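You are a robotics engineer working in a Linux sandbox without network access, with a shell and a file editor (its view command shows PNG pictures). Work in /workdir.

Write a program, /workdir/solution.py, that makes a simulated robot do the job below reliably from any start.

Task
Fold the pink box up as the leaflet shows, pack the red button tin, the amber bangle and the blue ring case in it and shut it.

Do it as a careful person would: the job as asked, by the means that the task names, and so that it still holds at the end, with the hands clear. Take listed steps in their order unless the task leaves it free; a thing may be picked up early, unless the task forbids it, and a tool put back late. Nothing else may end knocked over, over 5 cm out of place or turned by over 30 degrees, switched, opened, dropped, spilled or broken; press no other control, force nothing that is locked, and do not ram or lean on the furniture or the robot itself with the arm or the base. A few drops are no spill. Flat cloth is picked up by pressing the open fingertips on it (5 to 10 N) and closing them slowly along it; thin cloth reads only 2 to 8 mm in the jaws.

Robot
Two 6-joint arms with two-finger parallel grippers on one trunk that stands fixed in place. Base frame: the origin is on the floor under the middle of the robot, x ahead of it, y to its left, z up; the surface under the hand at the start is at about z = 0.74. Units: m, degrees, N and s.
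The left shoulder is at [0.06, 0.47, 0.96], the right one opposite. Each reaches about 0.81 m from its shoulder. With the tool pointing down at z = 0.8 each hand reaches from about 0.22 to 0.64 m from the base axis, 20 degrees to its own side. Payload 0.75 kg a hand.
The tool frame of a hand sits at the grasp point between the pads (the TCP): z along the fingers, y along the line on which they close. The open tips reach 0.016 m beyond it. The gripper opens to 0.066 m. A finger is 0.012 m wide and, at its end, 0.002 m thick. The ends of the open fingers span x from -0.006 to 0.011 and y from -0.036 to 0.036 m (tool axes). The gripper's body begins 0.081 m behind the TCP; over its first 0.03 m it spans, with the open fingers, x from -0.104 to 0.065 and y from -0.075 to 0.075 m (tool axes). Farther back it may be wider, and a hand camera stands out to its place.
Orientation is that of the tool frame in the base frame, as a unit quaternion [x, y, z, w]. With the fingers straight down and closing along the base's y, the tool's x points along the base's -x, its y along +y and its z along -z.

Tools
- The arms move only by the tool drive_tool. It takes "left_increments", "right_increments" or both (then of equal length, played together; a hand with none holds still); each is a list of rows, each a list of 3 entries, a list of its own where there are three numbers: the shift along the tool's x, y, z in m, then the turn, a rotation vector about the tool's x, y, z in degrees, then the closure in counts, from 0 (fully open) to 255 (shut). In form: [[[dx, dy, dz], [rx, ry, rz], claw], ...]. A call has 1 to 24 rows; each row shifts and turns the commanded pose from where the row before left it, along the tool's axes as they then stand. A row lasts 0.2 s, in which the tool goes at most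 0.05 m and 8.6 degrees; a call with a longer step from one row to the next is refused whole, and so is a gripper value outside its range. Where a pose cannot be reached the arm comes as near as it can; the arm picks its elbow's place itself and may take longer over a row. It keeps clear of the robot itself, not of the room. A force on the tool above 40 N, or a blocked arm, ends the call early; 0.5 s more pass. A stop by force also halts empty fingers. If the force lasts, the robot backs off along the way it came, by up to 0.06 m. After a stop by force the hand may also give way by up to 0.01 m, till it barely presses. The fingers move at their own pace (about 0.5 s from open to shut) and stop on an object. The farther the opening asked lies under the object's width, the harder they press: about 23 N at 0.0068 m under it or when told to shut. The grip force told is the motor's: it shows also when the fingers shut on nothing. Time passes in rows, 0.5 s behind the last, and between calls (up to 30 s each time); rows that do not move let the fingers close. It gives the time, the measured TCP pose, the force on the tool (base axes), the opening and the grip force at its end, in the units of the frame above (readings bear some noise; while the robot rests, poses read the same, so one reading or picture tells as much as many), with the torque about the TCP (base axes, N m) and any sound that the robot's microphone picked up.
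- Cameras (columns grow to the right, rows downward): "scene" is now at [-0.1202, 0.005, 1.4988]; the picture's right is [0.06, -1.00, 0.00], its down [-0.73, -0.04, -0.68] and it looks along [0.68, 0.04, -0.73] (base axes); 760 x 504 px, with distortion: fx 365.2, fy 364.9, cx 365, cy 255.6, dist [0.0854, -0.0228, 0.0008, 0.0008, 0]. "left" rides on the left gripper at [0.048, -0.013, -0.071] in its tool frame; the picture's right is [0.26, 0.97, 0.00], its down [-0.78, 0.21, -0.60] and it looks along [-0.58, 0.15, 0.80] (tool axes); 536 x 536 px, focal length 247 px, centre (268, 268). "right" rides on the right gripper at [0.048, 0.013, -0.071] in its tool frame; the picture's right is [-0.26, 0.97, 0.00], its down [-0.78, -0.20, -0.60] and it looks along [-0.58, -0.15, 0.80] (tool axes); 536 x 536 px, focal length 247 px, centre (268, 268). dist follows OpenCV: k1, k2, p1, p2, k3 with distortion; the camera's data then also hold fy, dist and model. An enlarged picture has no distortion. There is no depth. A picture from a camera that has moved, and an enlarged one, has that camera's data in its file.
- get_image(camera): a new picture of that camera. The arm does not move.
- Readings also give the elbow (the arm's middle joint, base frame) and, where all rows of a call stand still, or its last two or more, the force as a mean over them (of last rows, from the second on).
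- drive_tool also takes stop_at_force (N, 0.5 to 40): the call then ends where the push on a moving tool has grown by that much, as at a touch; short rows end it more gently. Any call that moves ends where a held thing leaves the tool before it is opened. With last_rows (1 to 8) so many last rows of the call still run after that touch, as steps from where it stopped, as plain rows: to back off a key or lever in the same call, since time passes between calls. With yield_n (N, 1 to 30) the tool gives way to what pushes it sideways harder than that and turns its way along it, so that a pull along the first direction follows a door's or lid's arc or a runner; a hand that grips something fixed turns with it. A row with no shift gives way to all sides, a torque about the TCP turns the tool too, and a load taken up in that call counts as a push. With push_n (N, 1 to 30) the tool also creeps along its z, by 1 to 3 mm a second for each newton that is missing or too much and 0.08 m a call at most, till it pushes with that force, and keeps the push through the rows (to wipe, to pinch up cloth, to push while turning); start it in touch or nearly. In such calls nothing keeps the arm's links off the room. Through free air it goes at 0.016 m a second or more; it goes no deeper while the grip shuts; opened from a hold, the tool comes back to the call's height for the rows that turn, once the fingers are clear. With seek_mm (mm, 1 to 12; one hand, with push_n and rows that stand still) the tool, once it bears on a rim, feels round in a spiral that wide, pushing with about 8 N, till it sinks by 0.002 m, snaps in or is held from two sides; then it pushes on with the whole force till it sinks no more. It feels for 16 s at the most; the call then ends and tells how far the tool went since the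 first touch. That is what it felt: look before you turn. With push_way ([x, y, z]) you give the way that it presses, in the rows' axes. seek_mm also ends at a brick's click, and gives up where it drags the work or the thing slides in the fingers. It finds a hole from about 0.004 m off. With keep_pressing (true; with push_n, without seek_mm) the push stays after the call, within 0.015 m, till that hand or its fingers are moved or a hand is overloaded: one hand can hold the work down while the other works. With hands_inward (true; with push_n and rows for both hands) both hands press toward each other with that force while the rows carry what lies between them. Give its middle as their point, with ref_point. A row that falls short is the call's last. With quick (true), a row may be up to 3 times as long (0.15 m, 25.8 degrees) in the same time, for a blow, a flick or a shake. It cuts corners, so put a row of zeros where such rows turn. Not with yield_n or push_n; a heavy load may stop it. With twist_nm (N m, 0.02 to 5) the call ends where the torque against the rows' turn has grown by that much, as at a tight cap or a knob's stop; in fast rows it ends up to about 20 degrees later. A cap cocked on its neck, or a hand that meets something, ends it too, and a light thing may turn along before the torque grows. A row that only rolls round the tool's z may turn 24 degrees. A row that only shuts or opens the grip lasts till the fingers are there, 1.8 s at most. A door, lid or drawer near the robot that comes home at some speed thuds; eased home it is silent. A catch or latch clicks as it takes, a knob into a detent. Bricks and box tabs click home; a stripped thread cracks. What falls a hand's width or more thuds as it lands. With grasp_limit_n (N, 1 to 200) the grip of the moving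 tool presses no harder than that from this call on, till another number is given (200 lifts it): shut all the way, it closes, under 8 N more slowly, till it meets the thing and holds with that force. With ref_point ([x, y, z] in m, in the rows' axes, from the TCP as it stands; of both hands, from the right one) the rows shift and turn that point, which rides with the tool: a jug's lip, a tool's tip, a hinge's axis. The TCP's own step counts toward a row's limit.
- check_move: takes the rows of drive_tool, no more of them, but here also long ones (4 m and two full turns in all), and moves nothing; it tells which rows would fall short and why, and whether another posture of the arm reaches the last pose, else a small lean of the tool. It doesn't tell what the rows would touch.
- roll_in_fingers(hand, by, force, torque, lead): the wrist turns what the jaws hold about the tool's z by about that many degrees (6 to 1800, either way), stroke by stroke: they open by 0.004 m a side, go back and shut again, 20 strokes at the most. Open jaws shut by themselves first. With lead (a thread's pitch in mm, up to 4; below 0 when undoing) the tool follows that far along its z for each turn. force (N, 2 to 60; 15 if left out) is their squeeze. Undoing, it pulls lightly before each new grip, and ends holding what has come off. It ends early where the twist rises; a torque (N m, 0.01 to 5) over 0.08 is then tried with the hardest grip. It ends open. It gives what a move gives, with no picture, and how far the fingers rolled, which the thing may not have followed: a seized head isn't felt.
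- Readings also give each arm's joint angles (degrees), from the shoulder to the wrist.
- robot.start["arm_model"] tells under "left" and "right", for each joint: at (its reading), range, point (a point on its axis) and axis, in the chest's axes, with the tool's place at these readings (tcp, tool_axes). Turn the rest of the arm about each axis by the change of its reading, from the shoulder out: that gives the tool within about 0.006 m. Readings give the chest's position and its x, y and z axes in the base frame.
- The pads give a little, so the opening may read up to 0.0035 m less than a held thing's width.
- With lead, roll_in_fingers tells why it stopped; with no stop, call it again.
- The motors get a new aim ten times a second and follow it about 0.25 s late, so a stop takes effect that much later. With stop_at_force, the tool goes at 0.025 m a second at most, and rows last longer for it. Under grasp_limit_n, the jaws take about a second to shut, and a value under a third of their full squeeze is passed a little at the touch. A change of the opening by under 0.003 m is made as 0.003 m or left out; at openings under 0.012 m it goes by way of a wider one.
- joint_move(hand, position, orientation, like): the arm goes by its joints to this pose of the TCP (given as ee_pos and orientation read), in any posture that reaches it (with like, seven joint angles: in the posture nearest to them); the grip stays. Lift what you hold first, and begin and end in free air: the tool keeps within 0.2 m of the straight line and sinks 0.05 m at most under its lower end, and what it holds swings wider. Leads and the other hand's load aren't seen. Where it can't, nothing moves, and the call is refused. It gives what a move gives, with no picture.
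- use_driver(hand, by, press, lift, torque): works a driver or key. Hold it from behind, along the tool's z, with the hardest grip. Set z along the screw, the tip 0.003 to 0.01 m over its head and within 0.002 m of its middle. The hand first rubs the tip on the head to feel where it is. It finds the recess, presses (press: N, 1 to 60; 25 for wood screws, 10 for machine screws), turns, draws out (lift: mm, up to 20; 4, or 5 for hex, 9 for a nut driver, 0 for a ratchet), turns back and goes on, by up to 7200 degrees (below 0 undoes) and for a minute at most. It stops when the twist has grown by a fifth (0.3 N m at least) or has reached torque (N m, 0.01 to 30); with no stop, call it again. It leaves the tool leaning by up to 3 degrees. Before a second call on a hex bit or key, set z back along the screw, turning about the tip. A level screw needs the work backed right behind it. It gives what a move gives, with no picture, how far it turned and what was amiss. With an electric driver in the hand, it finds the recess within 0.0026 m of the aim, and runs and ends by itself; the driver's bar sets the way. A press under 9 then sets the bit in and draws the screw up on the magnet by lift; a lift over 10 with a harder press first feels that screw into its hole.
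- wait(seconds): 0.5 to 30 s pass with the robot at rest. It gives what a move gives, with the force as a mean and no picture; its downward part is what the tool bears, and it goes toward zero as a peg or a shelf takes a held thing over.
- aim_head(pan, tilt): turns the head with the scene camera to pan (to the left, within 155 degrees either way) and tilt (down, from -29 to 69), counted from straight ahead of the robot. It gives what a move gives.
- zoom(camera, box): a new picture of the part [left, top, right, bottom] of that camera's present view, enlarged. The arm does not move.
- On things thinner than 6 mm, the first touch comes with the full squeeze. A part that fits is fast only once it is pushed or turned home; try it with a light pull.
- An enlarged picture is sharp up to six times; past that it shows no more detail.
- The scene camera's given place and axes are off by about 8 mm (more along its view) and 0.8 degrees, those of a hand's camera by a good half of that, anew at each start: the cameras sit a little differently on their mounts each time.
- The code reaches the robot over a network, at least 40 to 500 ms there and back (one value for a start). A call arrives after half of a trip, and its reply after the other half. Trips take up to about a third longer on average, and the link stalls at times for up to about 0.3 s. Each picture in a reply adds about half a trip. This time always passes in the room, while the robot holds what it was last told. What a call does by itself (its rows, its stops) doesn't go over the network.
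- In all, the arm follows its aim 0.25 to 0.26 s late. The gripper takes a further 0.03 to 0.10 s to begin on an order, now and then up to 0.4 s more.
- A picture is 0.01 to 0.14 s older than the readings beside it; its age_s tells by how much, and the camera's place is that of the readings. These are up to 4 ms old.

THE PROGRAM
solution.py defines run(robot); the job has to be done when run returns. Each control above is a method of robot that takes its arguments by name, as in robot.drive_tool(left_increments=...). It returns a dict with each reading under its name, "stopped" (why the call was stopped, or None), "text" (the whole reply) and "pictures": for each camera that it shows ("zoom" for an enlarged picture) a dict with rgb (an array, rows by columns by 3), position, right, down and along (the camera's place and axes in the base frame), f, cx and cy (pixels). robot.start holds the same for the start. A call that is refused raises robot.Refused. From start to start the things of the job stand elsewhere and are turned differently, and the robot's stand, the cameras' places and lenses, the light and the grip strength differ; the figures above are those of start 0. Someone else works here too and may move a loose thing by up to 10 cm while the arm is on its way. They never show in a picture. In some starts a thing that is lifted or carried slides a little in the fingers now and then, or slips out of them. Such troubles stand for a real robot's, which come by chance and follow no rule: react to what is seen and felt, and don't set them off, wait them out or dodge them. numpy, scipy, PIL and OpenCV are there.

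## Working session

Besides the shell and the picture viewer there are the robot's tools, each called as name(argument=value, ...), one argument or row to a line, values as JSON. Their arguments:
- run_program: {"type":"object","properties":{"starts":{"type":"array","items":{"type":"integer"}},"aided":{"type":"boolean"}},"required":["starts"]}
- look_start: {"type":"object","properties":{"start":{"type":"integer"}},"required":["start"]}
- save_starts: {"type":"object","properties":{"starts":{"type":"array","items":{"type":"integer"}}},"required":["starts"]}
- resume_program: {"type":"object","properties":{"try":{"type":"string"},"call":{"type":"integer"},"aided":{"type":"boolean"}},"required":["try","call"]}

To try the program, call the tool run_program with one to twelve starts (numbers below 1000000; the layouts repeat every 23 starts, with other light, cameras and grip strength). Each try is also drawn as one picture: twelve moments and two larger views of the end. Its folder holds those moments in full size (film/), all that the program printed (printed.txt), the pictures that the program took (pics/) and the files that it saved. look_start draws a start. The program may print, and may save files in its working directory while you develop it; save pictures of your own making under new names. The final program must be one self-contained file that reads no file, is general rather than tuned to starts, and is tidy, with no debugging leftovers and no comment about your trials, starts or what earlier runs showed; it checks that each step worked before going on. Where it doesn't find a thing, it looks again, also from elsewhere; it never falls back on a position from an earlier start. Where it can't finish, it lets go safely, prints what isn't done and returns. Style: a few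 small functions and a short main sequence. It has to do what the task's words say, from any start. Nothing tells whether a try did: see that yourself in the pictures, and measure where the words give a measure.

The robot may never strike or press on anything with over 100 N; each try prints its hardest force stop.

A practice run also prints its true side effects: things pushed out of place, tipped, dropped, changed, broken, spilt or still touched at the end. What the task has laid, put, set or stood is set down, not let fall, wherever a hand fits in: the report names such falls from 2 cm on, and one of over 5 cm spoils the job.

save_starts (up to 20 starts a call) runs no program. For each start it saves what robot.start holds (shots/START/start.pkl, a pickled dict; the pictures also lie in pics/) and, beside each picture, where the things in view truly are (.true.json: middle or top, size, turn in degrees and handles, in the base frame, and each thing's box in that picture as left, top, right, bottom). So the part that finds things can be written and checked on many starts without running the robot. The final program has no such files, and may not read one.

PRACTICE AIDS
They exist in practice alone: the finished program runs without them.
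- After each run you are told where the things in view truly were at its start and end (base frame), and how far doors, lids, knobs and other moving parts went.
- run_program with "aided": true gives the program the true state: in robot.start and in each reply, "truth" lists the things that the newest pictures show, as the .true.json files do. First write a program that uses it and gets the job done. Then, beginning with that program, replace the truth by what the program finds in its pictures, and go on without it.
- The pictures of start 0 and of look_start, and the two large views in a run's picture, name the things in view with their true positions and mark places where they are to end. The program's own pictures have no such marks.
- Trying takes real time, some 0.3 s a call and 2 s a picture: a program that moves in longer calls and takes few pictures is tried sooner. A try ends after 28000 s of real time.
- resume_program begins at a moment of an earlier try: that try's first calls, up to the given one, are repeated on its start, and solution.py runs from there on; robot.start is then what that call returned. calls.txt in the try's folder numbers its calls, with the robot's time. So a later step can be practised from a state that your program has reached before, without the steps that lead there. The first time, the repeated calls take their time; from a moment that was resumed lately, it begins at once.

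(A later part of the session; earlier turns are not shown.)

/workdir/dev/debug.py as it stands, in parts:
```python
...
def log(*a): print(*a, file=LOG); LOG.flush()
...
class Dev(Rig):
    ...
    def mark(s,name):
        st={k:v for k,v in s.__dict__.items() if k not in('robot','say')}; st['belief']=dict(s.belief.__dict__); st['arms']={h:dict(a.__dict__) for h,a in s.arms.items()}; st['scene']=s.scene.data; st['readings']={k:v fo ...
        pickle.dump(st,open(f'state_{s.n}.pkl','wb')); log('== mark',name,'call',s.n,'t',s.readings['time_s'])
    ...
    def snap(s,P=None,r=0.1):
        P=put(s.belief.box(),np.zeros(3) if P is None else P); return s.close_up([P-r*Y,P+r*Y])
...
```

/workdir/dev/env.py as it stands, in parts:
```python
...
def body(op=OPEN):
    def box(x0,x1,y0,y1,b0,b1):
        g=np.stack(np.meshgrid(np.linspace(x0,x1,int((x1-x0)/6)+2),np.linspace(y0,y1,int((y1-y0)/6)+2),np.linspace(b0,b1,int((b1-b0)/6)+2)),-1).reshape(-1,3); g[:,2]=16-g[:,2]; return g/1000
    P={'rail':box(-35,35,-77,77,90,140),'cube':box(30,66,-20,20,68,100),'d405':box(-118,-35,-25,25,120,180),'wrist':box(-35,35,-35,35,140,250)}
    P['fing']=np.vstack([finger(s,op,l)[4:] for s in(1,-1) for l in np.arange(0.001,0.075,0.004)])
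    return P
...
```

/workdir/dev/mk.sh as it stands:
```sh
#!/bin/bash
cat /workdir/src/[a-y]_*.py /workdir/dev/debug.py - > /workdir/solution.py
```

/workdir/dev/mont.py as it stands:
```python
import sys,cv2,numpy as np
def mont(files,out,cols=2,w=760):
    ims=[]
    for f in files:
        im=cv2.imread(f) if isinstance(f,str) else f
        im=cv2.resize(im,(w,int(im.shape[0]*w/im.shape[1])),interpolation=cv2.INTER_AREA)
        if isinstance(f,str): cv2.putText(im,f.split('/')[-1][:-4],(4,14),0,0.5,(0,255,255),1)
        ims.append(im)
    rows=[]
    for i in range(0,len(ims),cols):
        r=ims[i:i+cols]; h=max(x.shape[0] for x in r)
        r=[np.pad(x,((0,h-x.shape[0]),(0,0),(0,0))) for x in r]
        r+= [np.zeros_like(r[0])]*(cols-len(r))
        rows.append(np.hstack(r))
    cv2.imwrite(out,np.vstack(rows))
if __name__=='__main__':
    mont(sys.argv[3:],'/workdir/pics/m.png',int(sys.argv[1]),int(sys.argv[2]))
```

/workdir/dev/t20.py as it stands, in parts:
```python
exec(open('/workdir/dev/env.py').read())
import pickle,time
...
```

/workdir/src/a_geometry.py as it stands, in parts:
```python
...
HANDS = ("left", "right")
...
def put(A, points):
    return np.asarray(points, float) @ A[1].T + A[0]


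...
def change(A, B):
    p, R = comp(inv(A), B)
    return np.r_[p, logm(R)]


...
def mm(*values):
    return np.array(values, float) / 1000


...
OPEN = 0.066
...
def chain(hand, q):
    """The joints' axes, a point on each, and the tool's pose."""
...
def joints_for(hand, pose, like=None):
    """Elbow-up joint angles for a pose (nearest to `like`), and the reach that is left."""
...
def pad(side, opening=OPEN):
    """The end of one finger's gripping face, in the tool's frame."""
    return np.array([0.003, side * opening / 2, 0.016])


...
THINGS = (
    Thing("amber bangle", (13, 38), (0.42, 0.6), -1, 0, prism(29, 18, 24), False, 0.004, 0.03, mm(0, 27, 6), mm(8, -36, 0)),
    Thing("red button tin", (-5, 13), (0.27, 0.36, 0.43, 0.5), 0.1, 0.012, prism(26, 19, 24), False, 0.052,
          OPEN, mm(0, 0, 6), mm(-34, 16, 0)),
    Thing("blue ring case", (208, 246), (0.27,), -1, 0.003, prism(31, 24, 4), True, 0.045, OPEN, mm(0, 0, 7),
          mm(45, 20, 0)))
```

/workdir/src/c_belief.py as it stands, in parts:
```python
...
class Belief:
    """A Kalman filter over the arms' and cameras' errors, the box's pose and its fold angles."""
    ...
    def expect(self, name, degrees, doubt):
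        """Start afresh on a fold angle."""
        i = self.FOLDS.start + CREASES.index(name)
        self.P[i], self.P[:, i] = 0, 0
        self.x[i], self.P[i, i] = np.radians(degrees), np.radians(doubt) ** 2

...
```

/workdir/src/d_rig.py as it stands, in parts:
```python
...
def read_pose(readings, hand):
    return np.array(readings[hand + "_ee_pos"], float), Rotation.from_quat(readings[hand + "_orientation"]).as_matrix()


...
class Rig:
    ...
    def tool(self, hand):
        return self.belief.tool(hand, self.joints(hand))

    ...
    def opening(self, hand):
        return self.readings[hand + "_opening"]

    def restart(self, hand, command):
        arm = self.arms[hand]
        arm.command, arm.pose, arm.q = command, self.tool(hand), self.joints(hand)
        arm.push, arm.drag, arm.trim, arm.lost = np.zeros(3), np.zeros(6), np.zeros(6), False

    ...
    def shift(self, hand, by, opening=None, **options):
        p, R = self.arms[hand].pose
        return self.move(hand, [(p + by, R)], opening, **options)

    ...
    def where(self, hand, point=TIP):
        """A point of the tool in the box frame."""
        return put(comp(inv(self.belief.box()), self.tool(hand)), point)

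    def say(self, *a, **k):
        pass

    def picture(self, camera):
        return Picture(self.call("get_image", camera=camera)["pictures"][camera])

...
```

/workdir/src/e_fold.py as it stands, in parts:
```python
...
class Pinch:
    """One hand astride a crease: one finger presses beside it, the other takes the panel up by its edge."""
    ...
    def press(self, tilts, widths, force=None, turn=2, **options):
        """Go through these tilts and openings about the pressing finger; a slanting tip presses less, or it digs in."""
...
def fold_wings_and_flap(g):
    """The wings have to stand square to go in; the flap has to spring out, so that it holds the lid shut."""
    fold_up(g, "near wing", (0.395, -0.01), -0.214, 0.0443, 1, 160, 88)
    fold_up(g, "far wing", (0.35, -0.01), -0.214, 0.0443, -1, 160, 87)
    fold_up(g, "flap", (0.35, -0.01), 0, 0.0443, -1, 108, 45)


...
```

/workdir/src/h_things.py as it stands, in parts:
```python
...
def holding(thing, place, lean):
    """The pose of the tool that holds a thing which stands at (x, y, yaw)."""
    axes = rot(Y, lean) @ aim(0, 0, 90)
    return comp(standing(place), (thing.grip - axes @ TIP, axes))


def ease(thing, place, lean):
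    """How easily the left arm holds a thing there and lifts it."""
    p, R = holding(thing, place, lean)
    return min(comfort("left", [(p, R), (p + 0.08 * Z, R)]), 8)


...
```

```bash
cd /workdir && grep -h "TEXT 4[345]" runs/095_start9/log.txt; cat > dev/t17.py <<'E'
exec(open('/workdir/dev/env.py').read())
t=THINGS[1]
for pl in ([0.59,0.019,150],[0.53,0.1,165],[0.47,0.19,180],[0.51,0.19,180],[0.53,0.21,180]):
    pl=np.r_[pl[:2],np.radians(pl[2])]; p,R=holding(t,pl,39); q=joints_for('left',(p+0.03*Z,R))[0]; ax,pts,_=chain('left',q)
    d=put((p+0.03*Z,R),body()['d405']); a,b=pts[2],pts[3]; s=np.clip((d-a)@(b-a)/((b-a)@(b-a)),0,1)
    print(pl.round(2),q.round(),'elbow',pts[2].round(2),'wrist',pts[3].round(2),'cam-forearm',round(np.linalg.norm(d-a-s[:,None]*(b-a),axis=1).min()*1000))
E
python3 dev/t17.py; ls runs/095_start9/film; grep -rh "meet the robot" runs/0[89]*/log.txt | wc -l
```

```text
   TEXT 43 left hand out of reach, approached as far as the arm can: row 17 (row 17: the arm would meet the robot's body; short by 0.01 m and 1.0 degrees)
   TEXT 44 left hand out of reach, approached as far as the arm can: row 3 (row 3: the arm would meet the robot's body; short by 0.007 m and 0.0 degrees)
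   TEXT 45 left hand out of reach, approached as far as the arm can: row 1 (row 1: the arm would meet the robot's body; short by 0.022 m and 0.0 degrees)
   TEXT 438 heard: click, click
[0.59 0.02 2.62] [  43.   59.   56.  -17.   29. -155.] elbow [0.27 0.27 1.07] wrist [0.47 0.09 0.94] cam-forearm 50
[0.53 0.1  2.88] [  45.   43.   88.  -54.   23. -104.] elbow [0.24 0.3  1.14] wrist [0.4  0.14 0.94] cam-forearm 50
[0.47 0.19 3.14] [ 46.  32. 111. -76.  28. -67.] elbow [0.21 0.32 1.18] wrist [0.33 0.19 0.94] cam-forearm 50
[0.51 0.19 3.14] [ 42.  36. 104. -70.  27. -77.] elbow [0.23 0.32 1.17] wrist [0.37 0.19 0.94] cam-forearm 50
[0.53 0.21 3.14] [ 38.  36. 103. -70.  24. -80.] elbow [0.24 0.33 1.17] wrist [0.39 0.21 0.94] cam-forearm 50
00_0s.png
01_45s.png
02_96s.png
03_157s.png
04_257s.png
05_412s.png
06_641s.png
07_803s.png
08_1000s.png
09_1232s.png
10_1524s.png
11_1797s.png
8
```

```bash
cd /workdir && cp runs/095_start26/state_412.pkl dev/state.pkl && dev/mk.sh <<'E'
def main(g):
    g.belief.x[Belief.BOX]=[0.352,-0.006,0]
    for n,a in(('near wing',88),('far wing',150)): g.belief.expect(n,a,3)
    for h in HANDS: g.restart(h,read_pose(g.readings,h))
    g.arms['right'].opening=g.opening('right'); g.mark('stuck')
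    g.say('stuck','right',pad(1,g.opening('right'))); log(g.tool('right')[1].round(2))
    g.picture('right'); g.snap(mm(60,-214,10),0.06)
    p=Pinch(g,'right','far wing',-0.214,0.0443,-1); p.tilt=46; p.opening=g.opening('right'); p.foot=g.where('right',pad(1,p.opening))*[1,1,0]
    p.press([46],[OPEN],8,openings=[OPEN],grasp_limit_n=200,rest=2); g.say('open','right',pad(1,g.opening('right')))
    g.picture('right'); g.snap(mm(60,-214,10),0.06)
    p.press([20],[OPEN],8,turn=4); g.say('stood','right',pad(1,g.opening('right')))
    g.picture('right'); g.snap(mm(60,-214,10),0.06)
    g.shift('right',0.02*Z); g.picture('right'); g.snap(mm(60,-214,10),0.06); g.say('rose','right',pad(1,g.opening('right')))
    t=THINGS[1]
    for pl,l in (([0.59,0.019,150],39),([0.53,0.1,165],39),([0.47,0.19,180],39),([0.51,0.19,180],39),([0.53,0.21,180],39),([0.47,0.19,0],-39),([0.47,0.19,180],26),([0.47,0.19,90],39),([0.47,0.19,120],39)):
        pl=np.r_[pl[:2],np.radians(pl[2])]; P=holding(t,pl,l); d=change(g.arms['left'].command,P)
        r=g.robot.check_move(left_increments=[[d[:3].tolist(),np.degrees(d[3:]).tolist(),0]]); log(pl,l,round(ease(t,pl,l)),[k for k in r if k not in g.readings],r['text'][:400])
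E
```

```text
(no output)
```

resume_program(
  try="095_start26",
  call=616,
  aided=true,
)

```text
start 26: the program ran to its end; ended at 1483 s after 20 calls; force stops 1, the hardest at 40 N; side effects: none; picture: runs/096_start26/film.png
truly, at the start (base frame, m): pink box middle [0.356, -0.045, 0.741], turned -170.0 degrees; red button tin middle [0.507, 0.164, 0.749], turned -46.0 degrees; pink box inside top [0.357, -0.047, 0.742], turned -170.0 degrees; amber bangle middle [0.285, 0.196, 0.749], turned 30.0 degrees; blue ring case middle [0.37, 0.267, 0.752], turned 160.0 degrees; pink box inner wall middle [0.328, 0.112, 0.741], turned to -0.0 degrees (shut 90.0, open 0.0); pink box wall top middle [0.333, 0.084, 0.741], turned to -0.0 degrees (shut 90.0, open 0.0); pink box front wall middle [0.338, 0.055, 0.741], turned to -0.0 degrees (shut 90.0, open 0.0); pink box left front ear middle [0.449, 0.075, 0.741], turned to -0.0 degrees (shut 90.0, open 0.0); pink box right side middle [0.246, -0.065, 0.741], turned to -0.0 degrees (shut 90.0, open 0.0); small folded orange t-shirt middle [0.34, 0.435, 0.771], turned -89.0 degrees; pink box right front ear middle [0.228, 0.035, 0.741], turned to -0.0 degrees (shut 90.0, open 0.0); pink box right back ear middle [0.264, -0.165, 0.741], turned to 0.0 degrees (shut 90.0, open 0.0); small folded blue t-shirt middle [0.343, 0.439, 0.75], turned -91.0 degrees; pink box back wall middle [0.374, -0.146, 0.741], turned to -0.0 degrees (shut 90.0, open 0.0); pink box left side middle [0.467, -0.025, 0.741], turned to -0.0 degrees (shut 90.0, open 0.0)
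truly, at the end (base frame, m): pink box middle [0.342, -0.013, 0.741], turned 180.0 degrees; red button tin middle [0.507, 0.164, 0.749], turned -46.0 degrees; pink box inside top [0.342, -0.014, 0.743], turned 180.0 degrees; amber bangle middle [0.285, 0.196, 0.749], turned 30.0 degrees; blue ring case middle [0.37, 0.267, 0.752], turned 160.0 degrees; pink box left lid wing middle [0.422, -0.216, 0.761], turned to 94.7 degrees (shut 90.0, open 0.0); pink box lid middle [0.342, -0.212, 0.741], turned to 0.0 degrees (shut 90.0, open 0.0); pink box lid flap middle [0.341, -0.306, 0.742], turned to 1.3 degrees (shut 90.0, open 0.0); pink box left back ear middle [0.4, -0.088, 0.768], turned to 85.6 degrees (shut 90.0, open 0.0); pink box back wall middle [0.342, -0.115, 0.741], turned to -0.0 degrees (shut 90.0, open 0.0); pink box right lid wing middle [0.259, -0.216, 0.761], turned to 88.0 degrees (shut 90.0, open 0.0); pink box right back ear middle [0.284, -0.087, 0.768], turned to 85.9 degrees (shut 90.0, open 0.0); pink box left side middle [0.429, -0.013, 0.768], turned to 89.6 degrees (shut 90.0, open 0.0); small folded orange t-shirt middle [0.34, 0.435, 0.771], turned -89.0 degrees; small folded blue t-shirt middle [0.343, 0.439, 0.75], turned -91.0 degrees; pink box right side middle [0.256, -0.013, 0.768], turned to 89.5 degrees (shut 90.0, open 0.0)
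truly, parts that move: pink box inner wall turns from 90 (shut) to 0 (open) degrees: -0 at the start, -0 to 108.8 on the way, 95.1 at the end; pink box wall top turns from 90 (shut) to 0 (open) degrees: -0 at the start, -0.1 to 100.4 on the way, 84.1 at the end; pink box front wall turns from 90 (shut) to 0 (open) degrees: -0 at the start, -3.4 to 90.6 on the way, 89.5 at the end; pink box left front ear turns from 90 (shut) to 0 (open) degrees: -0 at the start, -22.9 to 148.3 on the way, 89.6 at the end; pink box right side turns from 90 (shut) to 0 (open) degrees: -0 at the start, -0 to 141.8 on the way, 89.5 at the end; pink box right front ear turns from 90 (shut) to 0 (open) degrees: -0 at the start, -13.3 to 149.7 on the way, 89.6 at the end; pink box right back ear turns from 90 (shut) to 0 (open) degrees: 0 at the start, -13.3 to 149.7 on the way, 85.9 at the end; pink box back wall turns from 90 (shut) to 0 (open) degrees: -0 at the start, -1 to 0.8 on the way, -0 at the end
```

```bash
cd /workdir && cat runs/096_start26/log.txt 2>/dev/null | cut -c1-600 | head -60; ls runs/096_start26 runs/096_start26/pics | head -40; wc -l src/*.py
```

```text
== mark stuck call 412 t 1468.3
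412 stuck   r [  54.  -216.6    2. ] F[0. 0. 0.] op13/3 nW=88 fW=149 box[-4 -6  2]0 
[[ 0.   -0.7   0.71]
 [-1.   -0.    0.  ]
 [ 0.   -0.71 -0.7 ]]
415 open    r [  50.8 -214.6    1.9] F[-1.  1.  1.] op66/0 fW=95 box[-8 -4  1]0 
418 stood   r [  47.9 -217.7    2.1] F[-1. -2.  5.] op66/0  box[-9 -7  1]0 
423 rose    r [  54.3 -213.1   28. ] F[ 0.  1. -1.] op66/0  box[-10  -7   1]0 
[0.59  0.019 2.618] 39 8 ['left hand would fall short'] left hand would fall short: row 1 (row 1: joint 6 at its end (1 is at the shoulder); short by 0.053 m and 16.0 degrees; another posture of the arm reaches the last pose)
[0.53   0.1    2.8798] 39 8 ['left hand would fall short'] left hand would fall short: row 1 (row 1: joint 6 at its end (1 is at the shoulder); short by 0.098 m and 37.0 degrees; another posture of the arm reaches the last pose)
[0.47   0.19   3.1416] 39 8 ['left hand would fall short'] left hand would fall short: row 1 (row 1: joint 6 at its end (1 is at the shoulder); short by 0.117 m and 60.0 degrees; another posture of the arm reaches the last pose)
[0.51   0.19   3.1416] 39 8 ['left hand would fall short'] left hand would fall short: row 1 (row 1: the arm can't take that pose from this posture; short by 0.122 m and 58.0 degrees; another posture of the arm reaches the last pose)
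[0.53   0.21   3.1416] 39 8 ['left hand would fall short'] left hand would fall short: row 1 (row 1: the arm can't take that pose from this posture; short by 0.113 m and 54.0 degrees; another posture of the arm reaches the last pose)
[0.47 0.19 0.  ] -39 8 ['every row is in reach'] every row is in reach
[0.47   0.19   3.1416] 26 8 ['left hand would fall short'] left hand would fall short: row 1 (row 1: joint 6 at its end (1 is at the shoulder); short by 0.094 m and 48.0 degrees; another posture of the arm reaches the last pose)
[0.47   0.19   1.5708] 39 8 ['every row is in reach'] every row is in reach
[0.47   0.19   2.0944] 39 8 ['every row is in reach'] every row is in reach
== mark end call 423 t 1479.0
runs/096_start26:
calls.txt
film
film.png
log.txt
pics
printed.txt
solution.py
state_412.pkl
state_423.pkl

runs/096_start26/pics:
678_right.json
678_right.png
679_zoom.json
679_zoom.png
681_right.json
681_right.png
682_zoom.json
682_zoom.png
684_right.json
684_right.png
685_zoom.json
685_zoom.png
687_right.json
687_right.png
688_zoom.json
688_zoom.png
  276 src/a_geometry.py
  250 src/b_vision.py
   78 src/c_belief.py
  282 src/d_rig.py
  293 src/e_fold.py
  120 src/f_front.py
  117 src/g_lid.py
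  163 src/h_things.py
   46 src/i_main.py
 1625 total
```

```bash
cd /workdir && cat src/d_rig.py src/e_fold.py
```

```text
# ---------------------------------------------------------------- driving the robot


class Trouble(Exception):
    """A step did not work."""


def read_pose(readings, hand):
    return np.array(readings[hand + "_ee_pos"], float), Rotation.from_quat(readings[hand + "_orientation"]).as_matrix()


def between(A, B, t):
    return A[0] + t * (B[0] - A[0]), A[1] @ expm(t * logm(A[1].T @ B[1]))


def rows_through(way):
    """The way, a list of poses with their openings, cut into steps that a row may take."""
    rows = way[:1]
    for (last, _), (pose, opening) in zip(way, way[1:]):
        d = change(last, pose)
        n = int(np.ceil(max(np.linalg.norm(d[:3]) / 0.049, np.degrees(np.linalg.norm(d[3:])) / 8.5, 1e-9)))
        rows += [(between(last, pose, i / n), opening) for i in range(1, n + 1)]
    for i in range(len(rows) - 2, 0, -1):
        if abs(rows[i][1] - rows[i + 1][1]) < 0.0033:  # the gripper makes no smaller steps
            rows[i] = rows[i][0], rows[i + 1][1]
    return rows


def row(last, pose, opening):
    d = change(last, pose)
    return [d[:3].tolist(), np.degrees(d[3:]).tolist(), int(round(255 * (1 - np.clip(opening / OPEN, 0, 1))))]


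class Arm:
    """What one arm was last asked for: a true pose, a push and the tool's point that gives it."""

    def __init__(self, pose):
        self.pose, self.push, self.point, self.command = pose, np.zeros(3), TIP, pose
        self.q, self.drag, self.trim, self.opening = None, np.zeros(6), np.zeros(6), OPEN
        self.lost = False


class Rig:
    """The robot, driven in true poses of the base frame."""

    def __init__(self, robot):
        self.robot, self.readings, self.belief, self.clicks = robot, dict(robot.start), Belief(), 0
        self.scene = Picture(robot.start["pictures"]["scene"])
        self.arms = {hand: Arm(read_pose(self.readings, hand)) for hand in HANDS}
        for hand, arm in self.arms.items():
            picture = Picture(robot.start["pictures"][hand])
            self.belief.mount[hand] = find_mount(picture, comp(inv(arm.pose), picture.pose))
            self.anchor(hand)

    def call(self, control, **arguments):
        reply = getattr(self.robot, control)(**arguments)
        self.readings.update(reply)
        self.clicks += str(reply.get("heard")).count("click")
        return reply

    def joints(self, hand):
        told = np.delete(np.array(self.readings[hand + "_joint angles"], float), 2)
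        return joints_for(hand, read_pose(self.readings, hand), told)[0]

    def tool(self, hand):
        return self.belief.tool(hand, self.joints(hand))

    def force(self, hand):
        return np.array(self.readings[hand + "_force"], float)

    def opening(self, hand):
        return self.readings[hand + "_opening"]

    def restart(self, hand, command):
        arm = self.arms[hand]
        arm.command, arm.pose, arm.q = command, self.tool(hand), self.joints(hand)
        arm.push, arm.drag, arm.trim, arm.lost = np.zeros(3), np.zeros(6), np.zeros(6), False

    def anchor(self, hand):
        """Send the arm to where it is, so that its commanded pose is known."""
        p, R = read_pose(self.readings, hand)
        self.call("joint_move", hand=hand, position=p.tolist(), orientation=Rotation.from_matrix(R).as_quat().tolist())
        self.restart(hand, (p, R))

    def command(self, hand, pose, push, point):
        """The pose to command so that the tool comes to a true pose and its point pushes with that force."""
        arm = self.arms[hand]
        q = self.belief.joints(hand, pose, arm.q)
        axes, points, tool = chain(hand, q)
        levers = np.cross(axes, put(tool, point) - points)
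        q = q + np.degrees(levers @ push / STIFFNESS)
        arm.drag = np.clip(arm.drag + (q - arm.q) / 0.08, -1, 1)
        arm.trim = arm.trim * np.exp(-abs(q - arm.q) / 10)
        arm.q, arm.pose, arm.push, arm.point = q, pose, push, point
        load = np.clip(1 + push[2] / 20, 0.3, 1)
        friction = np.array([0.1, -1.6 * levers[1, 2] * load, 0.42 * load, 0.15, 0.18, 0.18])
        return chain(hand, q + arm.drag * friction + SAG * levers[:, 2] + arm.trim)[2]

    def plan(self, hand, poses, push=(0, 0, 0), point=TIP, step=0.025, turn=7.0, openings=None):
        """The commands through these poses; `push` is one force to end with, or one for each pose."""
        arm, way = self.arms[hand], []
        for i, (pose, force) in enumerate(zip(poses, np.broadcast_to(np.array(push, float), (len(poses), 3)))):
            pose = pose[0] + max(TABLE - 0.004 - put(pose, TIP)[2], 0) * Z, pose[1]
            start, before, d = arm.pose, arm.push, change(arm.pose, pose)
            width, wider = arm.opening, 0 if openings is None else openings[i] - arm.opening
            n = int(np.ceil(max(np.linalg.norm(d[:3]) / step, np.degrees(np.linalg.norm(d[3:])) / turn,
                                np.linalg.norm(force - before) / 4, abs(wider) / 0.0036, 1e-9)))
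            way += [(self.command(hand, between(start, pose, t), before + t * (force - before), point),
                     width + (t - 1 / n) * wider) for t in np.arange(1, n + 1) / n]
            arm.opening += wider
        return way

    def drive(self, ways, rest=1, **options):
        """Play each hand's commands and rest for some rows; tells whether a held thing stayed in the fingers."""
        ways = {hand: [(self.arms[hand].command, None)] + way for hand, way in ways.items()}
        ways = {hand: rows_through(way + [(way[-1][0], self.arms[hand].opening)] * rest) for hand, way in ways.items()}
        count = max(map(len, ways.values()))
        for hand, way in ways.items():
            way += [(way[-1][0], self.arms[hand].opening)] * (count - len(way))
        for i in range(0, count - 1, 24):
            rows = {hand + "_increments": [row(last, *now) for (last, _), now in zip(way[i:i + 24], way[i + 1:])]
                    for hand, way in ways.items()}
            reply = self.call("drive_tool", **options, **rows)
            if reply["stopped"]:
                for hand in HANDS:
                    self.restart(hand, read_pose(reply, hand))
                    self.arms[hand].lost = True
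                if "left the tool" in reply["stopped"]:
                    return False
                raise Trouble("an arm met something")
            for hand in ways:
                self.arms[hand].lost |= hand + " hand out of reach" in reply["text"]
        for hand, way in ways.items():
            self.arms[hand].command = way[-1][0]
        return True

    def move(self, hand, poses, opening=None, push=(0, 0, 0), point=TIP, step=0.025, turn=7.0, openings=None,
             **options):
        if opening is not None:
            self.arms[hand].opening = opening
        return self.drive({hand: self.plan(hand, poses, push, point, step, turn, openings)}, **options)

    def grip(self, hand, opening, **options):
        return self.move(hand, [], opening, **options)

    def shift(self, hand, by, opening=None, **options):
        p, R = self.arms[hand].pose
        return self.move(hand, [(p + by, R)], opening, **options)

    def travel(self, hand, pose, opening=None, height=0.11):
        """Rise, swing over by the joints and come down to a pose."""
        def raised(pose):
            return pose[0] + max(0, TABLE + height - put(pose, TIP)[2]) * Z, pose[1]

        arm = self.arms[hand]
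        if arm.lost:
            self.move(hand, [raised(arm.pose)])
            self.anchor(hand)
        start, end = raised(arm.pose), raised(pose)
        a, b = joints_for(hand, start, arm.q)[0], joints_for(hand, end)[0]
        way = [chain(hand, a + t * (b - a))[2] for t in np.linspace(0, 1, int(abs(b - a).max() / 7) + 2)]
        way = [(between(start, end, t)[0], R) for t, (_, R) in zip(np.linspace(0, 1, len(way)), way)]
        return self.move(hand, way + [pose], opening, step=0.04, turn=8.0, rest=2)

    def park(self, hand):
        pose = np.array([0.27, 0.36 if hand == "left" else -0.44, 1.0]), aim(0, 0, 90)
        if np.linalg.norm(change(self.arms[hand].pose, pose)) > 0.001:
            self.travel(hand, pose, OPEN)

    def withdraw(self):
        """Let go of everything and take both hands away."""
        for _ in range(3):
            with suppress(Trouble, self.robot.Refused):
                for hand, arm in self.arms.items():
                    if arm.pose[0][2] < TABLE + 0.2:
                        self.move(hand, [self.tool(hand)], rest=0)
                        self.grip(hand, min(self.opening(hand) + 0.012, OPEN), grasp_limit_n=200, rest=3)
                        self.shift(hand, -0.07 * arm.pose[1][:, 2])
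                for hand in HANDS:
                    self.park(hand)
                return

    def settle(self, hand, poses, within=0.0008, point=TIP, **options):
        """Go through poses in free air and take out what the soft joints leave at the last."""
        arm = self.arms[hand]
        self.move(hand, poses, rest=2, **options)
        for _ in range(3):
            if np.linalg.norm(put(arm.pose, point) - put(self.tool(hand), point)) < within:
                break
            arm.trim, arm.q = arm.trim + np.clip(0.7 * (arm.q - self.joints(hand)), -0.5, 0.5), self.joints(hand)
            self.move(hand, [arm.pose])

    def at(self, point, axes, of=TIP):
        """The tool pose that puts its point `of` on a point of the box frame, with axes given in that frame."""
        return comp(self.belief.box(), (np.asarray(point, float) - axes @ of, axes))

    def where(self, hand, point=TIP):
        """A point of the tool in the box frame."""
        return put(comp(inv(self.belief.box()), self.tool(hand)), point)

    def say(self, *a, **k):
        pass

    def picture(self, camera):
        return Picture(self.call("get_image", camera=camera)["pictures"][camera])

    def close_up(self, points):
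        """An enlarged scene picture that holds these points."""
        p = self.scene.project(self.belief.camera("scene", self.scene), np.asarray(points))
        size = np.array(self.scene.light.shape[::-1], float)
        half = size * np.clip((np.ptp(p, axis=0) / size).max() * 1.15, 1 / 6, 0.99) / 2
        middle = np.clip((p.min(0) + p.max(0)) / 2, half, size - half)
        return Picture(self.call("zoom", camera="scene", box=[*(middle - half), *(middle + half)])["pictures"]["zoom"])

    def wide_view(self):
        return self.close_up(PLAN[::25, ::25].reshape(-1, 3))

    def look(self, hand):
        """Update the belief from a hand camera's picture of the box."""
        return self.belief.update(hand, self.picture(hand), self.joints(hand), (50, 40, 30, 20, 12, 8, 5, 3, 3))

    def measure(self, folds):
        """Fit the box, and the folds given with their ranges, to a scene picture; tells what share of the card strays."""
        belief = self.belief
        swept = np.vstack([card_points({**belief.angles, **{name: ends[i] for name, ends in folds.items()}}) for i in (0, 1)])
        picture = self.close_up(put(belief.box(), swept))
        belief.doubt_box(0.01)
        for step, doubt, joint in ((6, 6, True), (2, 2, False)):
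            for name in folds:
                choices = {fold: np.arange(folds[fold][0], folds[fold][1] + 1, step)
                           for fold in folds if fold == name or joint and fold == PANELS[name][0]}
                for fold, angle in find_folds(picture, belief.view("scene", picture), belief.angles, choices).items():
                    belief.expect(fold, angle, doubt)
            agree = belief.update("scene", picture, reaches=(40, 30, 20, 12, 8, 5, 3, 3))
        seen, stray = card_match(picture, belief.view("scene", picture), belief.angles)
        self.say(f"measured {agree} {seen:.2f} {stray:.3f}", picture=picture)
        return stray if agree >= 60 and seen > 0.5 else 1.0

    def search(self, folds, spread=45):
        """Look for the box all over the table, with the doubtful folds at the ends and the middle of their ranges."""
        def found(guess):
            return find_card(picture, belief.camera("scene", picture), {**belief.angles, **guess}, belief.place, spread)

        belief, picture = self.belief, self.wide_view()
        belief.x[Belief.BOX] = found({})[1:]
        guess = max(({name: np.interp(t, (0, 2), ends) for name, ends in folds.items()} for t in range(3)), key=found)
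        belief.x[Belief.BOX] = found(guess)[1:]
        for name, angle in guess.items():
            belief.expect(name, angle, 10)

    def survey(self, folds=()):
        """With both hands out of the way, see where the box is and how some of its folds stand."""
        for hand in HANDS:
            self.park(hand)
        before, folds, fits = self.belief, dict(folds), []
        bent = {name: (max(angle - 48, 0), angle + 18) for name, angle in before.angles.items() if angle > 5}
        for i, doubtful in enumerate((folds, folds, {**bent, **folds})):
            self.belief = deepcopy(before)
            if i:
                self.search(folds)
            stray = self.measure(doubtful)
            fits.append((stray + 0.004 * i, i, self.belief))
            if stray < 0.008:
                break
        stray, _, self.belief = min(fits)
        if stray > 0.15:
            self.belief = before
            raise Trouble("the box is not to be seen as it should be")
        return self.belief.angles

    def until(self, done, action, failure, tries=3):
        """Do something, again if need be, until a check shows that it is done."""
        for left in range(tries, -1, -1):
            try:
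                if done():
                    return
                if left:
                    action()
            except (Trouble, self.robot.Refused) as trouble:
                self.say(f"TROUBLE {trouble}")
                self.withdraw()
        raise Trouble(failure)
# ---------------------------------------------------------------- sliding the box about


def leaning(hand, point, closing, least=0):
    """Tool axes in the base frame that lean away from the shoulder just enough to reach a point."""
    d = point - shoulder(hand)
    for lean in range(least, 42, 3):
        axes = aim(lean, np.degrees(np.arctan2(d[1], d[0])), closing)
        if joints_for(hand, (point - axes @ TIP, axes))[1] > 0.025:
            break
    return axes


def slide(g, goal, force=12):
    """Press a fingertip of each hand on the flat card and slide the box to (x, y, yaw)."""
    start = g.belief.place
    count = int(np.abs((goal - start) * [1, 1, 0.3]).max() / 0.008) + 2
    boxes = [standing(start + t * (goal - start)) for t in np.linspace(0, 1, count)]
    ways, tips = {}, {}
    for hand, along in zip(HANDS, (155, -155)):
        spot = min((mm(across, along, 2) for across in (0, -55, 55)),
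                   key=lambda spot: max(abs(put(box, spot)[0] - 0.37) for box in boxes))
        points = [put(box, spot) for box in boxes]
        axes = leaning(hand, max(points, key=lambda p: np.linalg.norm(p - shoulder(hand))), 90)
        tips[hand] = lowest(axes, 0)
        ways[hand] = [(p - axes @ tips[hand], axes) for p in points]
        g.travel(hand, (ways[hand][0][0] + 0.008 * Z, axes), 0)
    g.drive({hand: g.plan(hand, way[:1], -force * Z, tips[hand]) for hand, way in ways.items()})
    plans = {}
    for hand, way in ways.items():
        g.say("pressed", hand, tips[hand])
        d, level = way[-1][0] - way[0][0], (put(g.tool(hand), tips[hand])[2] - TABLE - 0.002) * Z
        push = force * (0.3 * d / max(np.linalg.norm(d), 0.005) - Z)
        plans[hand] = g.plan(hand, [(p + level, R) for p, R in way], push, tips[hand])
    g.drive(plans, rest=2)
    for hand in HANDS:
        g.say("slid", hand, tips[hand])
    g.drive({hand: g.plan(hand, [g.tool(hand), (g.tool(hand)[0] + 0.03 * Z, g.tool(hand)[1])]) for hand in HANDS})
    g.belief.x[Belief.BOX] = goal


def take_edge(g, hand, pose, wide=0.034):
    """Come down astride the top edge of a standing panel and grip it."""
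    g.travel(hand, (pose[0] - 0.035 * pose[1][:, 2], pose[1]), wide, height=0.09)
    g.settle(hand, [pose], within=0.002)
    g.grip(hand, 0, grasp_limit_n=15, rest=6)


def leave_edge(g, hand, wide=0.02):
    g.grip(hand, wide, grasp_limit_n=200, rest=2)
    g.shift(hand, -0.04 * g.arms[hand].pose[1][:, 2])


def carry(g, wall, goal):
    """Grip a standing wall and slide the box to (x, y, yaw) by it; tells which hand holds it."""
    hand, spot, along = {"far": ("right", mm(118, 0, 0), 90), "near": ("right", mm(-118, 0, 0), 90),
                         "front": ("left", mm(0, 110, 3), 0)}[wall]
    top = put(panel_poses(g.belief.angles)[wall], spot)
    start = g.belief.place
    boxes = [standing(start + t * (goal - start)) for t in np.linspace(0, 1, 5)]
    grips = [aim(lean, along, along + turn) for lean in (0, 15, 30) for turn in (90, -90)]
    way = max(([comp(box, (top - axes @ TIP, axes)) for box in boxes] for axes in grips),
              key=lambda way: min(comfort(hand, way), 10))
    take_edge(g, hand, way[0])
    g.settle(hand, way[1:], within=0.002, step=0.012, turn=3)
    g.belief.x[Belief.BOX] = goal
    return hand


def bring(g, x, y):
    """Bring the box to a place, square to the robot."""
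    def there():
        off = g.belief.place - goal
        return np.hypot(off[0], off[1]) < 0.012 and abs(off[2]) < np.radians(4)

    def shove():
        angles, place = g.belief.angles, g.belief.place
        walls = [wall for wall in ("near", "far") if angles[wall] > 62]
        if angles["back"] > 12 or angles["inner"] > 80 and place[1] > 0.08:
            walls = ["front"]
        if walls:
            leave_edge(g, carry(g, walls[-1] if min(x, place[0]) < 0.335 else walls[0], goal), 0.034)
        else:
            slide(g, goal)

    goal = np.array([x, y, 0.0])
    if not there():
        g.until(lambda: g.survey() and there(), shove, "the box does not slide", tries=6)


def hold(g, hand, spot, axes, force=12):
    """Press the card down with the shut fingers, and stay."""
    tip = lowest(axes, 0)
    g.travel(hand, g.at(spot + 0.008 * Z, axes, tip), 0)
    g.move(hand, [g.at(spot, axes, tip)], push=-force * Z, point=tip, step=0.003)
    g.say("hold", hand, tip)
    if g.where(hand, tip)[2] > spot[2] + 0.005:
        raise Trouble("the hand does not get down on the card")


def let_go(g, hand, rise=0.07):
    g.move(hand, [g.tool(hand)], rest=0)
    g.shift(hand, rise * Z)


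# ---------------------------------------------------------------- folding a flat panel up


class Pinch:
    """One hand astride a crease: one finger presses beside it, the other takes the panel up by its edge."""

    def __init__(self, g, hand, name, along, width, side):
        self.g, self.hand, self.width, self.side = g, hand, width, side
        _, at, self.out, _ = PANELS[name]
        self.crease = at + along * abs(np.cross(Z, self.out))
        self.foot, self.opening, self.tilt, self.flat, self.height = self.crease, OPEN, 0, -2.2, 0.002
        self.extra = 0

    def pose(self, tilt, opening=OPEN, lift=0.0):
        axes = rot(np.cross(self.out, Z), tilt) @ frame(-Z, self.side * self.out)
        lift += self.height + 0.0021 * max(np.sin(np.radians(tilt)), 0)
        return self.g.at(self.foot + lift * Z, axes, pad(-self.side, opening))

    def press(self, tilts, widths, force=None, turn=2, **options):
        """Go through these tilts and openings about the pressing finger; a slanting tip presses less, or it digs in."""
        g, hand = self.g, self.hand
        force = force or np.interp(tilts[-1], (15, 40), (21, 16))
        if g.move(hand, list(map(self.pose, tilts, widths)), push=-(force + self.extra) * Z,
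                  point=pad(-self.side, widths[-1]), turn=turn, **options):
            self.extra = np.clip(self.extra + 0.8 * (force - g.force(hand)[2]), -8, 8)
        self.tilt, self.opening = tilts[-1], g.opening(hand)
        self.foot = g.where(hand, pad(-self.side, self.opening)) * [1, 1, 0]

    def meet_edge(self):
        """Learn the tilt at which one finger is on the card and the other on the table, and slide that up to the edge."""
        def feel(inward, down=3):
            pose = self.pose(self.flat - 4, wide, 0.004)
            g.move(hand, [(pose[0] + 0.001 * inward * ahead, pose[1])], push=-down * Z + min(inward, 3) * ahead,
                   point=outer, step=0.002, rest=2)
            g.say("felt", hand, outer)
            return g.where(hand, outer)

        g, hand, wide = self.g, self.hand, self.opening
        outer, ahead = pad(self.side, wide), g.belief.box()[1] @ -self.out
        table = feel(0)[2]
        self.press([2], [wide], 18)
        self.height = g.where(hand, pad(-self.side, wide))[2]
        self.flat = 2 + np.degrees((table - g.where(hand, outer)[2]) / wide)
        down = 3
        for inward in (0, 10, 14, 18, 22):
            if (feel(inward, down) - self.crease) @ self.out < self.width - 0.003:
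                break
            down -= 0.7 * max(g.force(hand)[2] - 10, 0)  # or the tip wedges itself on the table
        self.foot = g.where(hand, pad(-self.side, wide)) * [1, 1, 0]

    def shut(self, tilt, least, ahead=0.0, squeeze=9, turn=2):
        """Close the jaws a step about the pressing finger; tells how far they went."""
        before, self.g.arms[self.hand].opening = self.opening, max(self.opening - 0.013, least)
        self.press([tilt], [max(before - ahead, least)], turn=turn, grasp_limit_n=squeeze, rest=2)
        self.g.say(f" b{tilt:.1f} x{self.extra:.0f}", self.hand, pad(self.side, self.opening))
        return before - self.opening

    def bite(self, gap):
        """Close on the edge of a flat panel, and set the outer finger hard on the table to take it as low as can be."""
        self.shut(self.flat, gap, 0, 12)
        self.g.arms[self.hand].opening = self.opening - 0.004
        self.press([self.flat - 1.5], [self.opening], grasp_limit_n=9, rest=2)
        self.shut(self.flat, gap)

    def lift(self, gap):
        """Hold the edge by friction and tilt the hand, for as long as the edge stays on the finger."""
        for tilt in (self.tilt + 2, self.tilt + 6, 12, 21, 30, 38, 46):
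            if self.shut(tilt, gap, 0, *((9, 2) if tilt < 15 else (7, 3))) > 0.0105:
                return
        self.g.call("wait", seconds=6)

    def wipe(self, gap, angle, goal):
        """Let the edge slide up the closing finger and bend the panel over with it; tells whether it would slide."""
        most = min(goal - 90, 46)
        tilts, across = np.linspace(self.tilt, most, 7), np.radians(np.linspace(max(angle, 57), 90, 7))
        last = gap * np.sin(np.radians(goal)) / np.sin(np.radians(goal - most))
        tilts, widths = [*tilts, most], [*(gap * np.cos(np.radians(tilts)) + self.width * np.cos(across) + 0.001), last]
        self.g.arms[self.hand].opening = self.opening
        for part in (slice(0, 1), slice(1, 3), slice(3, 5), slice(5, 7), slice(7, 8)):
            self.press(tilts[part], widths[part], turn=3, openings=widths[part], grasp_limit_n=12, rest=3)
            self.g.say(f"wiped x{self.extra:.0f}", self.hand, pad(self.side, self.opening))
            if self.opening > widths[part][-1] + 0.006:
                break
        self.g.call("wait", seconds=8)
        return self.tilt > 5

    def release(self):
        """Open, and stand the hand up before it rises, so that the card does not cling to the pressing tip."""
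        g, hand = self.g, self.hand
        g.say("held")
        self.extra = 0
        self.press([self.tilt], [self.opening], 8, rest=0)
        g.arms[hand].opening = min(self.opening + 0.004, OPEN)
        self.press([self.tilt], [OPEN], 8, openings=[OPEN], grasp_limit_n=200, rest=2)
        self.press([min(self.tilt, 20)], [OPEN], 8, turn=4)
        g.shift(hand, 0.065 * Z)

    def stroke(self, angle, goal):
        """Bend the panel on from the angle at which it rests, and let it go."""
        g, hand, flat = self.g, self.hand, angle < 5
        span = self.width * np.cos(np.radians(angle)) + (0 if flat else 0.004 + angle / 15000)
        gap = min(OPEN - span, 0.018 if flat else 0.024)
        self.foot, self.opening = self.crease - (gap - 0.005 * flat) * self.out, min(gap + span, OPEN)
        g.travel(hand, self.pose(-2, self.opening, 0.065), self.opening)
        g.settle(hand, [self.pose(-6 if flat else -1.5, self.opening, 0.01)])
        if flat:
            self.meet_edge()
        self.press([self.flat + min(angle / 5, 3)], [self.opening], step=0.002)
        if flat:
            self.bite(gap)
        elif angle < 30:
            self.shut(self.tilt, gap, 0.004)
        if angle < 30 or not self.wipe(gap, angle, goal):
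            self.lift(gap)
        self.release()


def fold_up(g, name, place, along, width, side, goal, least):
    """Bend a panel up to `goal`, stroke by stroke, until it rests at `least` degrees or stays just short of that."""
    def stands():
        seen.append(g.survey({name: (0, 110)})[name])
        return seen[-1] >= least or min(seen[-3:]) >= least - 5

    def stroke():
        bring(g, *place)
        Pinch(g, "right", name, along, width, side).stroke(max(g.belief.angles[name], 0), goal)

    seen = [0]
    bring(g, *place)
    g.until(stands, stroke, f"the {name} panel does not stay up", tries=9)


def fold_side_walls(g):
    fold_up(g, "far", (0.34, -0.15), -0.02, 0.052, -1, 154, 84)
    fold_up(g, "near", (0.39, -0.15), -0.02, 0.052, 1, 154, 84)


def fold_wings_and_flap(g):
    """The wings have to stand square to go in; the flap has to spring out, so that it holds the lid shut."""
    fold_up(g, "near wing", (0.395, -0.01), -0.214, 0.0443, 1, 160, 88)
    fold_up(g, "far wing", (0.35, -0.01), -0.214, 0.0443, -1, 160, 87)
    fold_up(g, "flap", (0.35, -0.01), 0, 0.0443, -1, 108, 45)


# ---------------------------------------------------------------- ears


def fold_ear(g, wall, end, goal=150, radius=0.036):
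    """Grip the ear by its top edge, turn it well past square about its crease and let it come back."""
    s, e = (1 if wall == "far" else -1), (1 if end == "front" else -1)
    name = f"{wall} {end} ear"

    def pose(angle, flip):
        way = rot(Z, s * e * angle) @ (e * Y)
        return g.at(mm(s * 86.3, e * 72.7, 36) + radius * way, frame(-Z, flip * np.cross(Z, way)))

    turns = np.linspace(g.belief.angles[name], goal, 12)
    flip = max((1, -1), key=lambda flip: comfort("right", [pose(angle, flip) for angle in turns]))
    first = pose(turns[0], flip)
    spot = put(panel_poses(g.belief.angles)[name], mm(s * 124, e * 72.7, 0) + e * radius * Y)
    take_edge(g, "right", g.at(spot * [1, 1, 0] + 0.036 * Z, g.belief.box()[1].T @ first[1]))
    g.say("gripped", "right")
    g.move("right", [pose(angle, flip) for angle in turns], rest=2)
    g.say("turned", "right")
    g.call("wait", seconds=5)
    g.move("right", [pose(angle, flip) for angle in np.linspace(goal, 85, 5)], rest=0)
    leave_edge(g, "right")
    g.belief.expect(name, 85, 5)


def fold_ears(g, wall, x, spot, axes):
    """Fold both ears of a side wall while the left hand holds the blank down."""
    def open_ends(angles):
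        return [end for end in ("back", "front") if angles[f"{wall} {end} ear"] < 72]

    def fold():
        bring(g, x, -0.15)
        hold(g, "left", spot, axes)
        fold_ear(g, wall, open_ends(g.belief.angles)[0])
        let_go(g, "left")

    folds = {f"{wall} back ear": (-24, 110), f"{wall} front ear": (-24, 110), wall: (70, 100)}
    g.until(lambda: not open_ends(g.survey(folds)), fold, f"the {wall} ears do not stay in", tries=6)


def fold_all_ears(g):
    fold_ears(g, "near", 0.385, mm(58, 167, 2), aim(30, -95, 150))
    fold_ears(g, "far", 0.33, mm(-58, 167, 2), aim(35, -92, 90))
```

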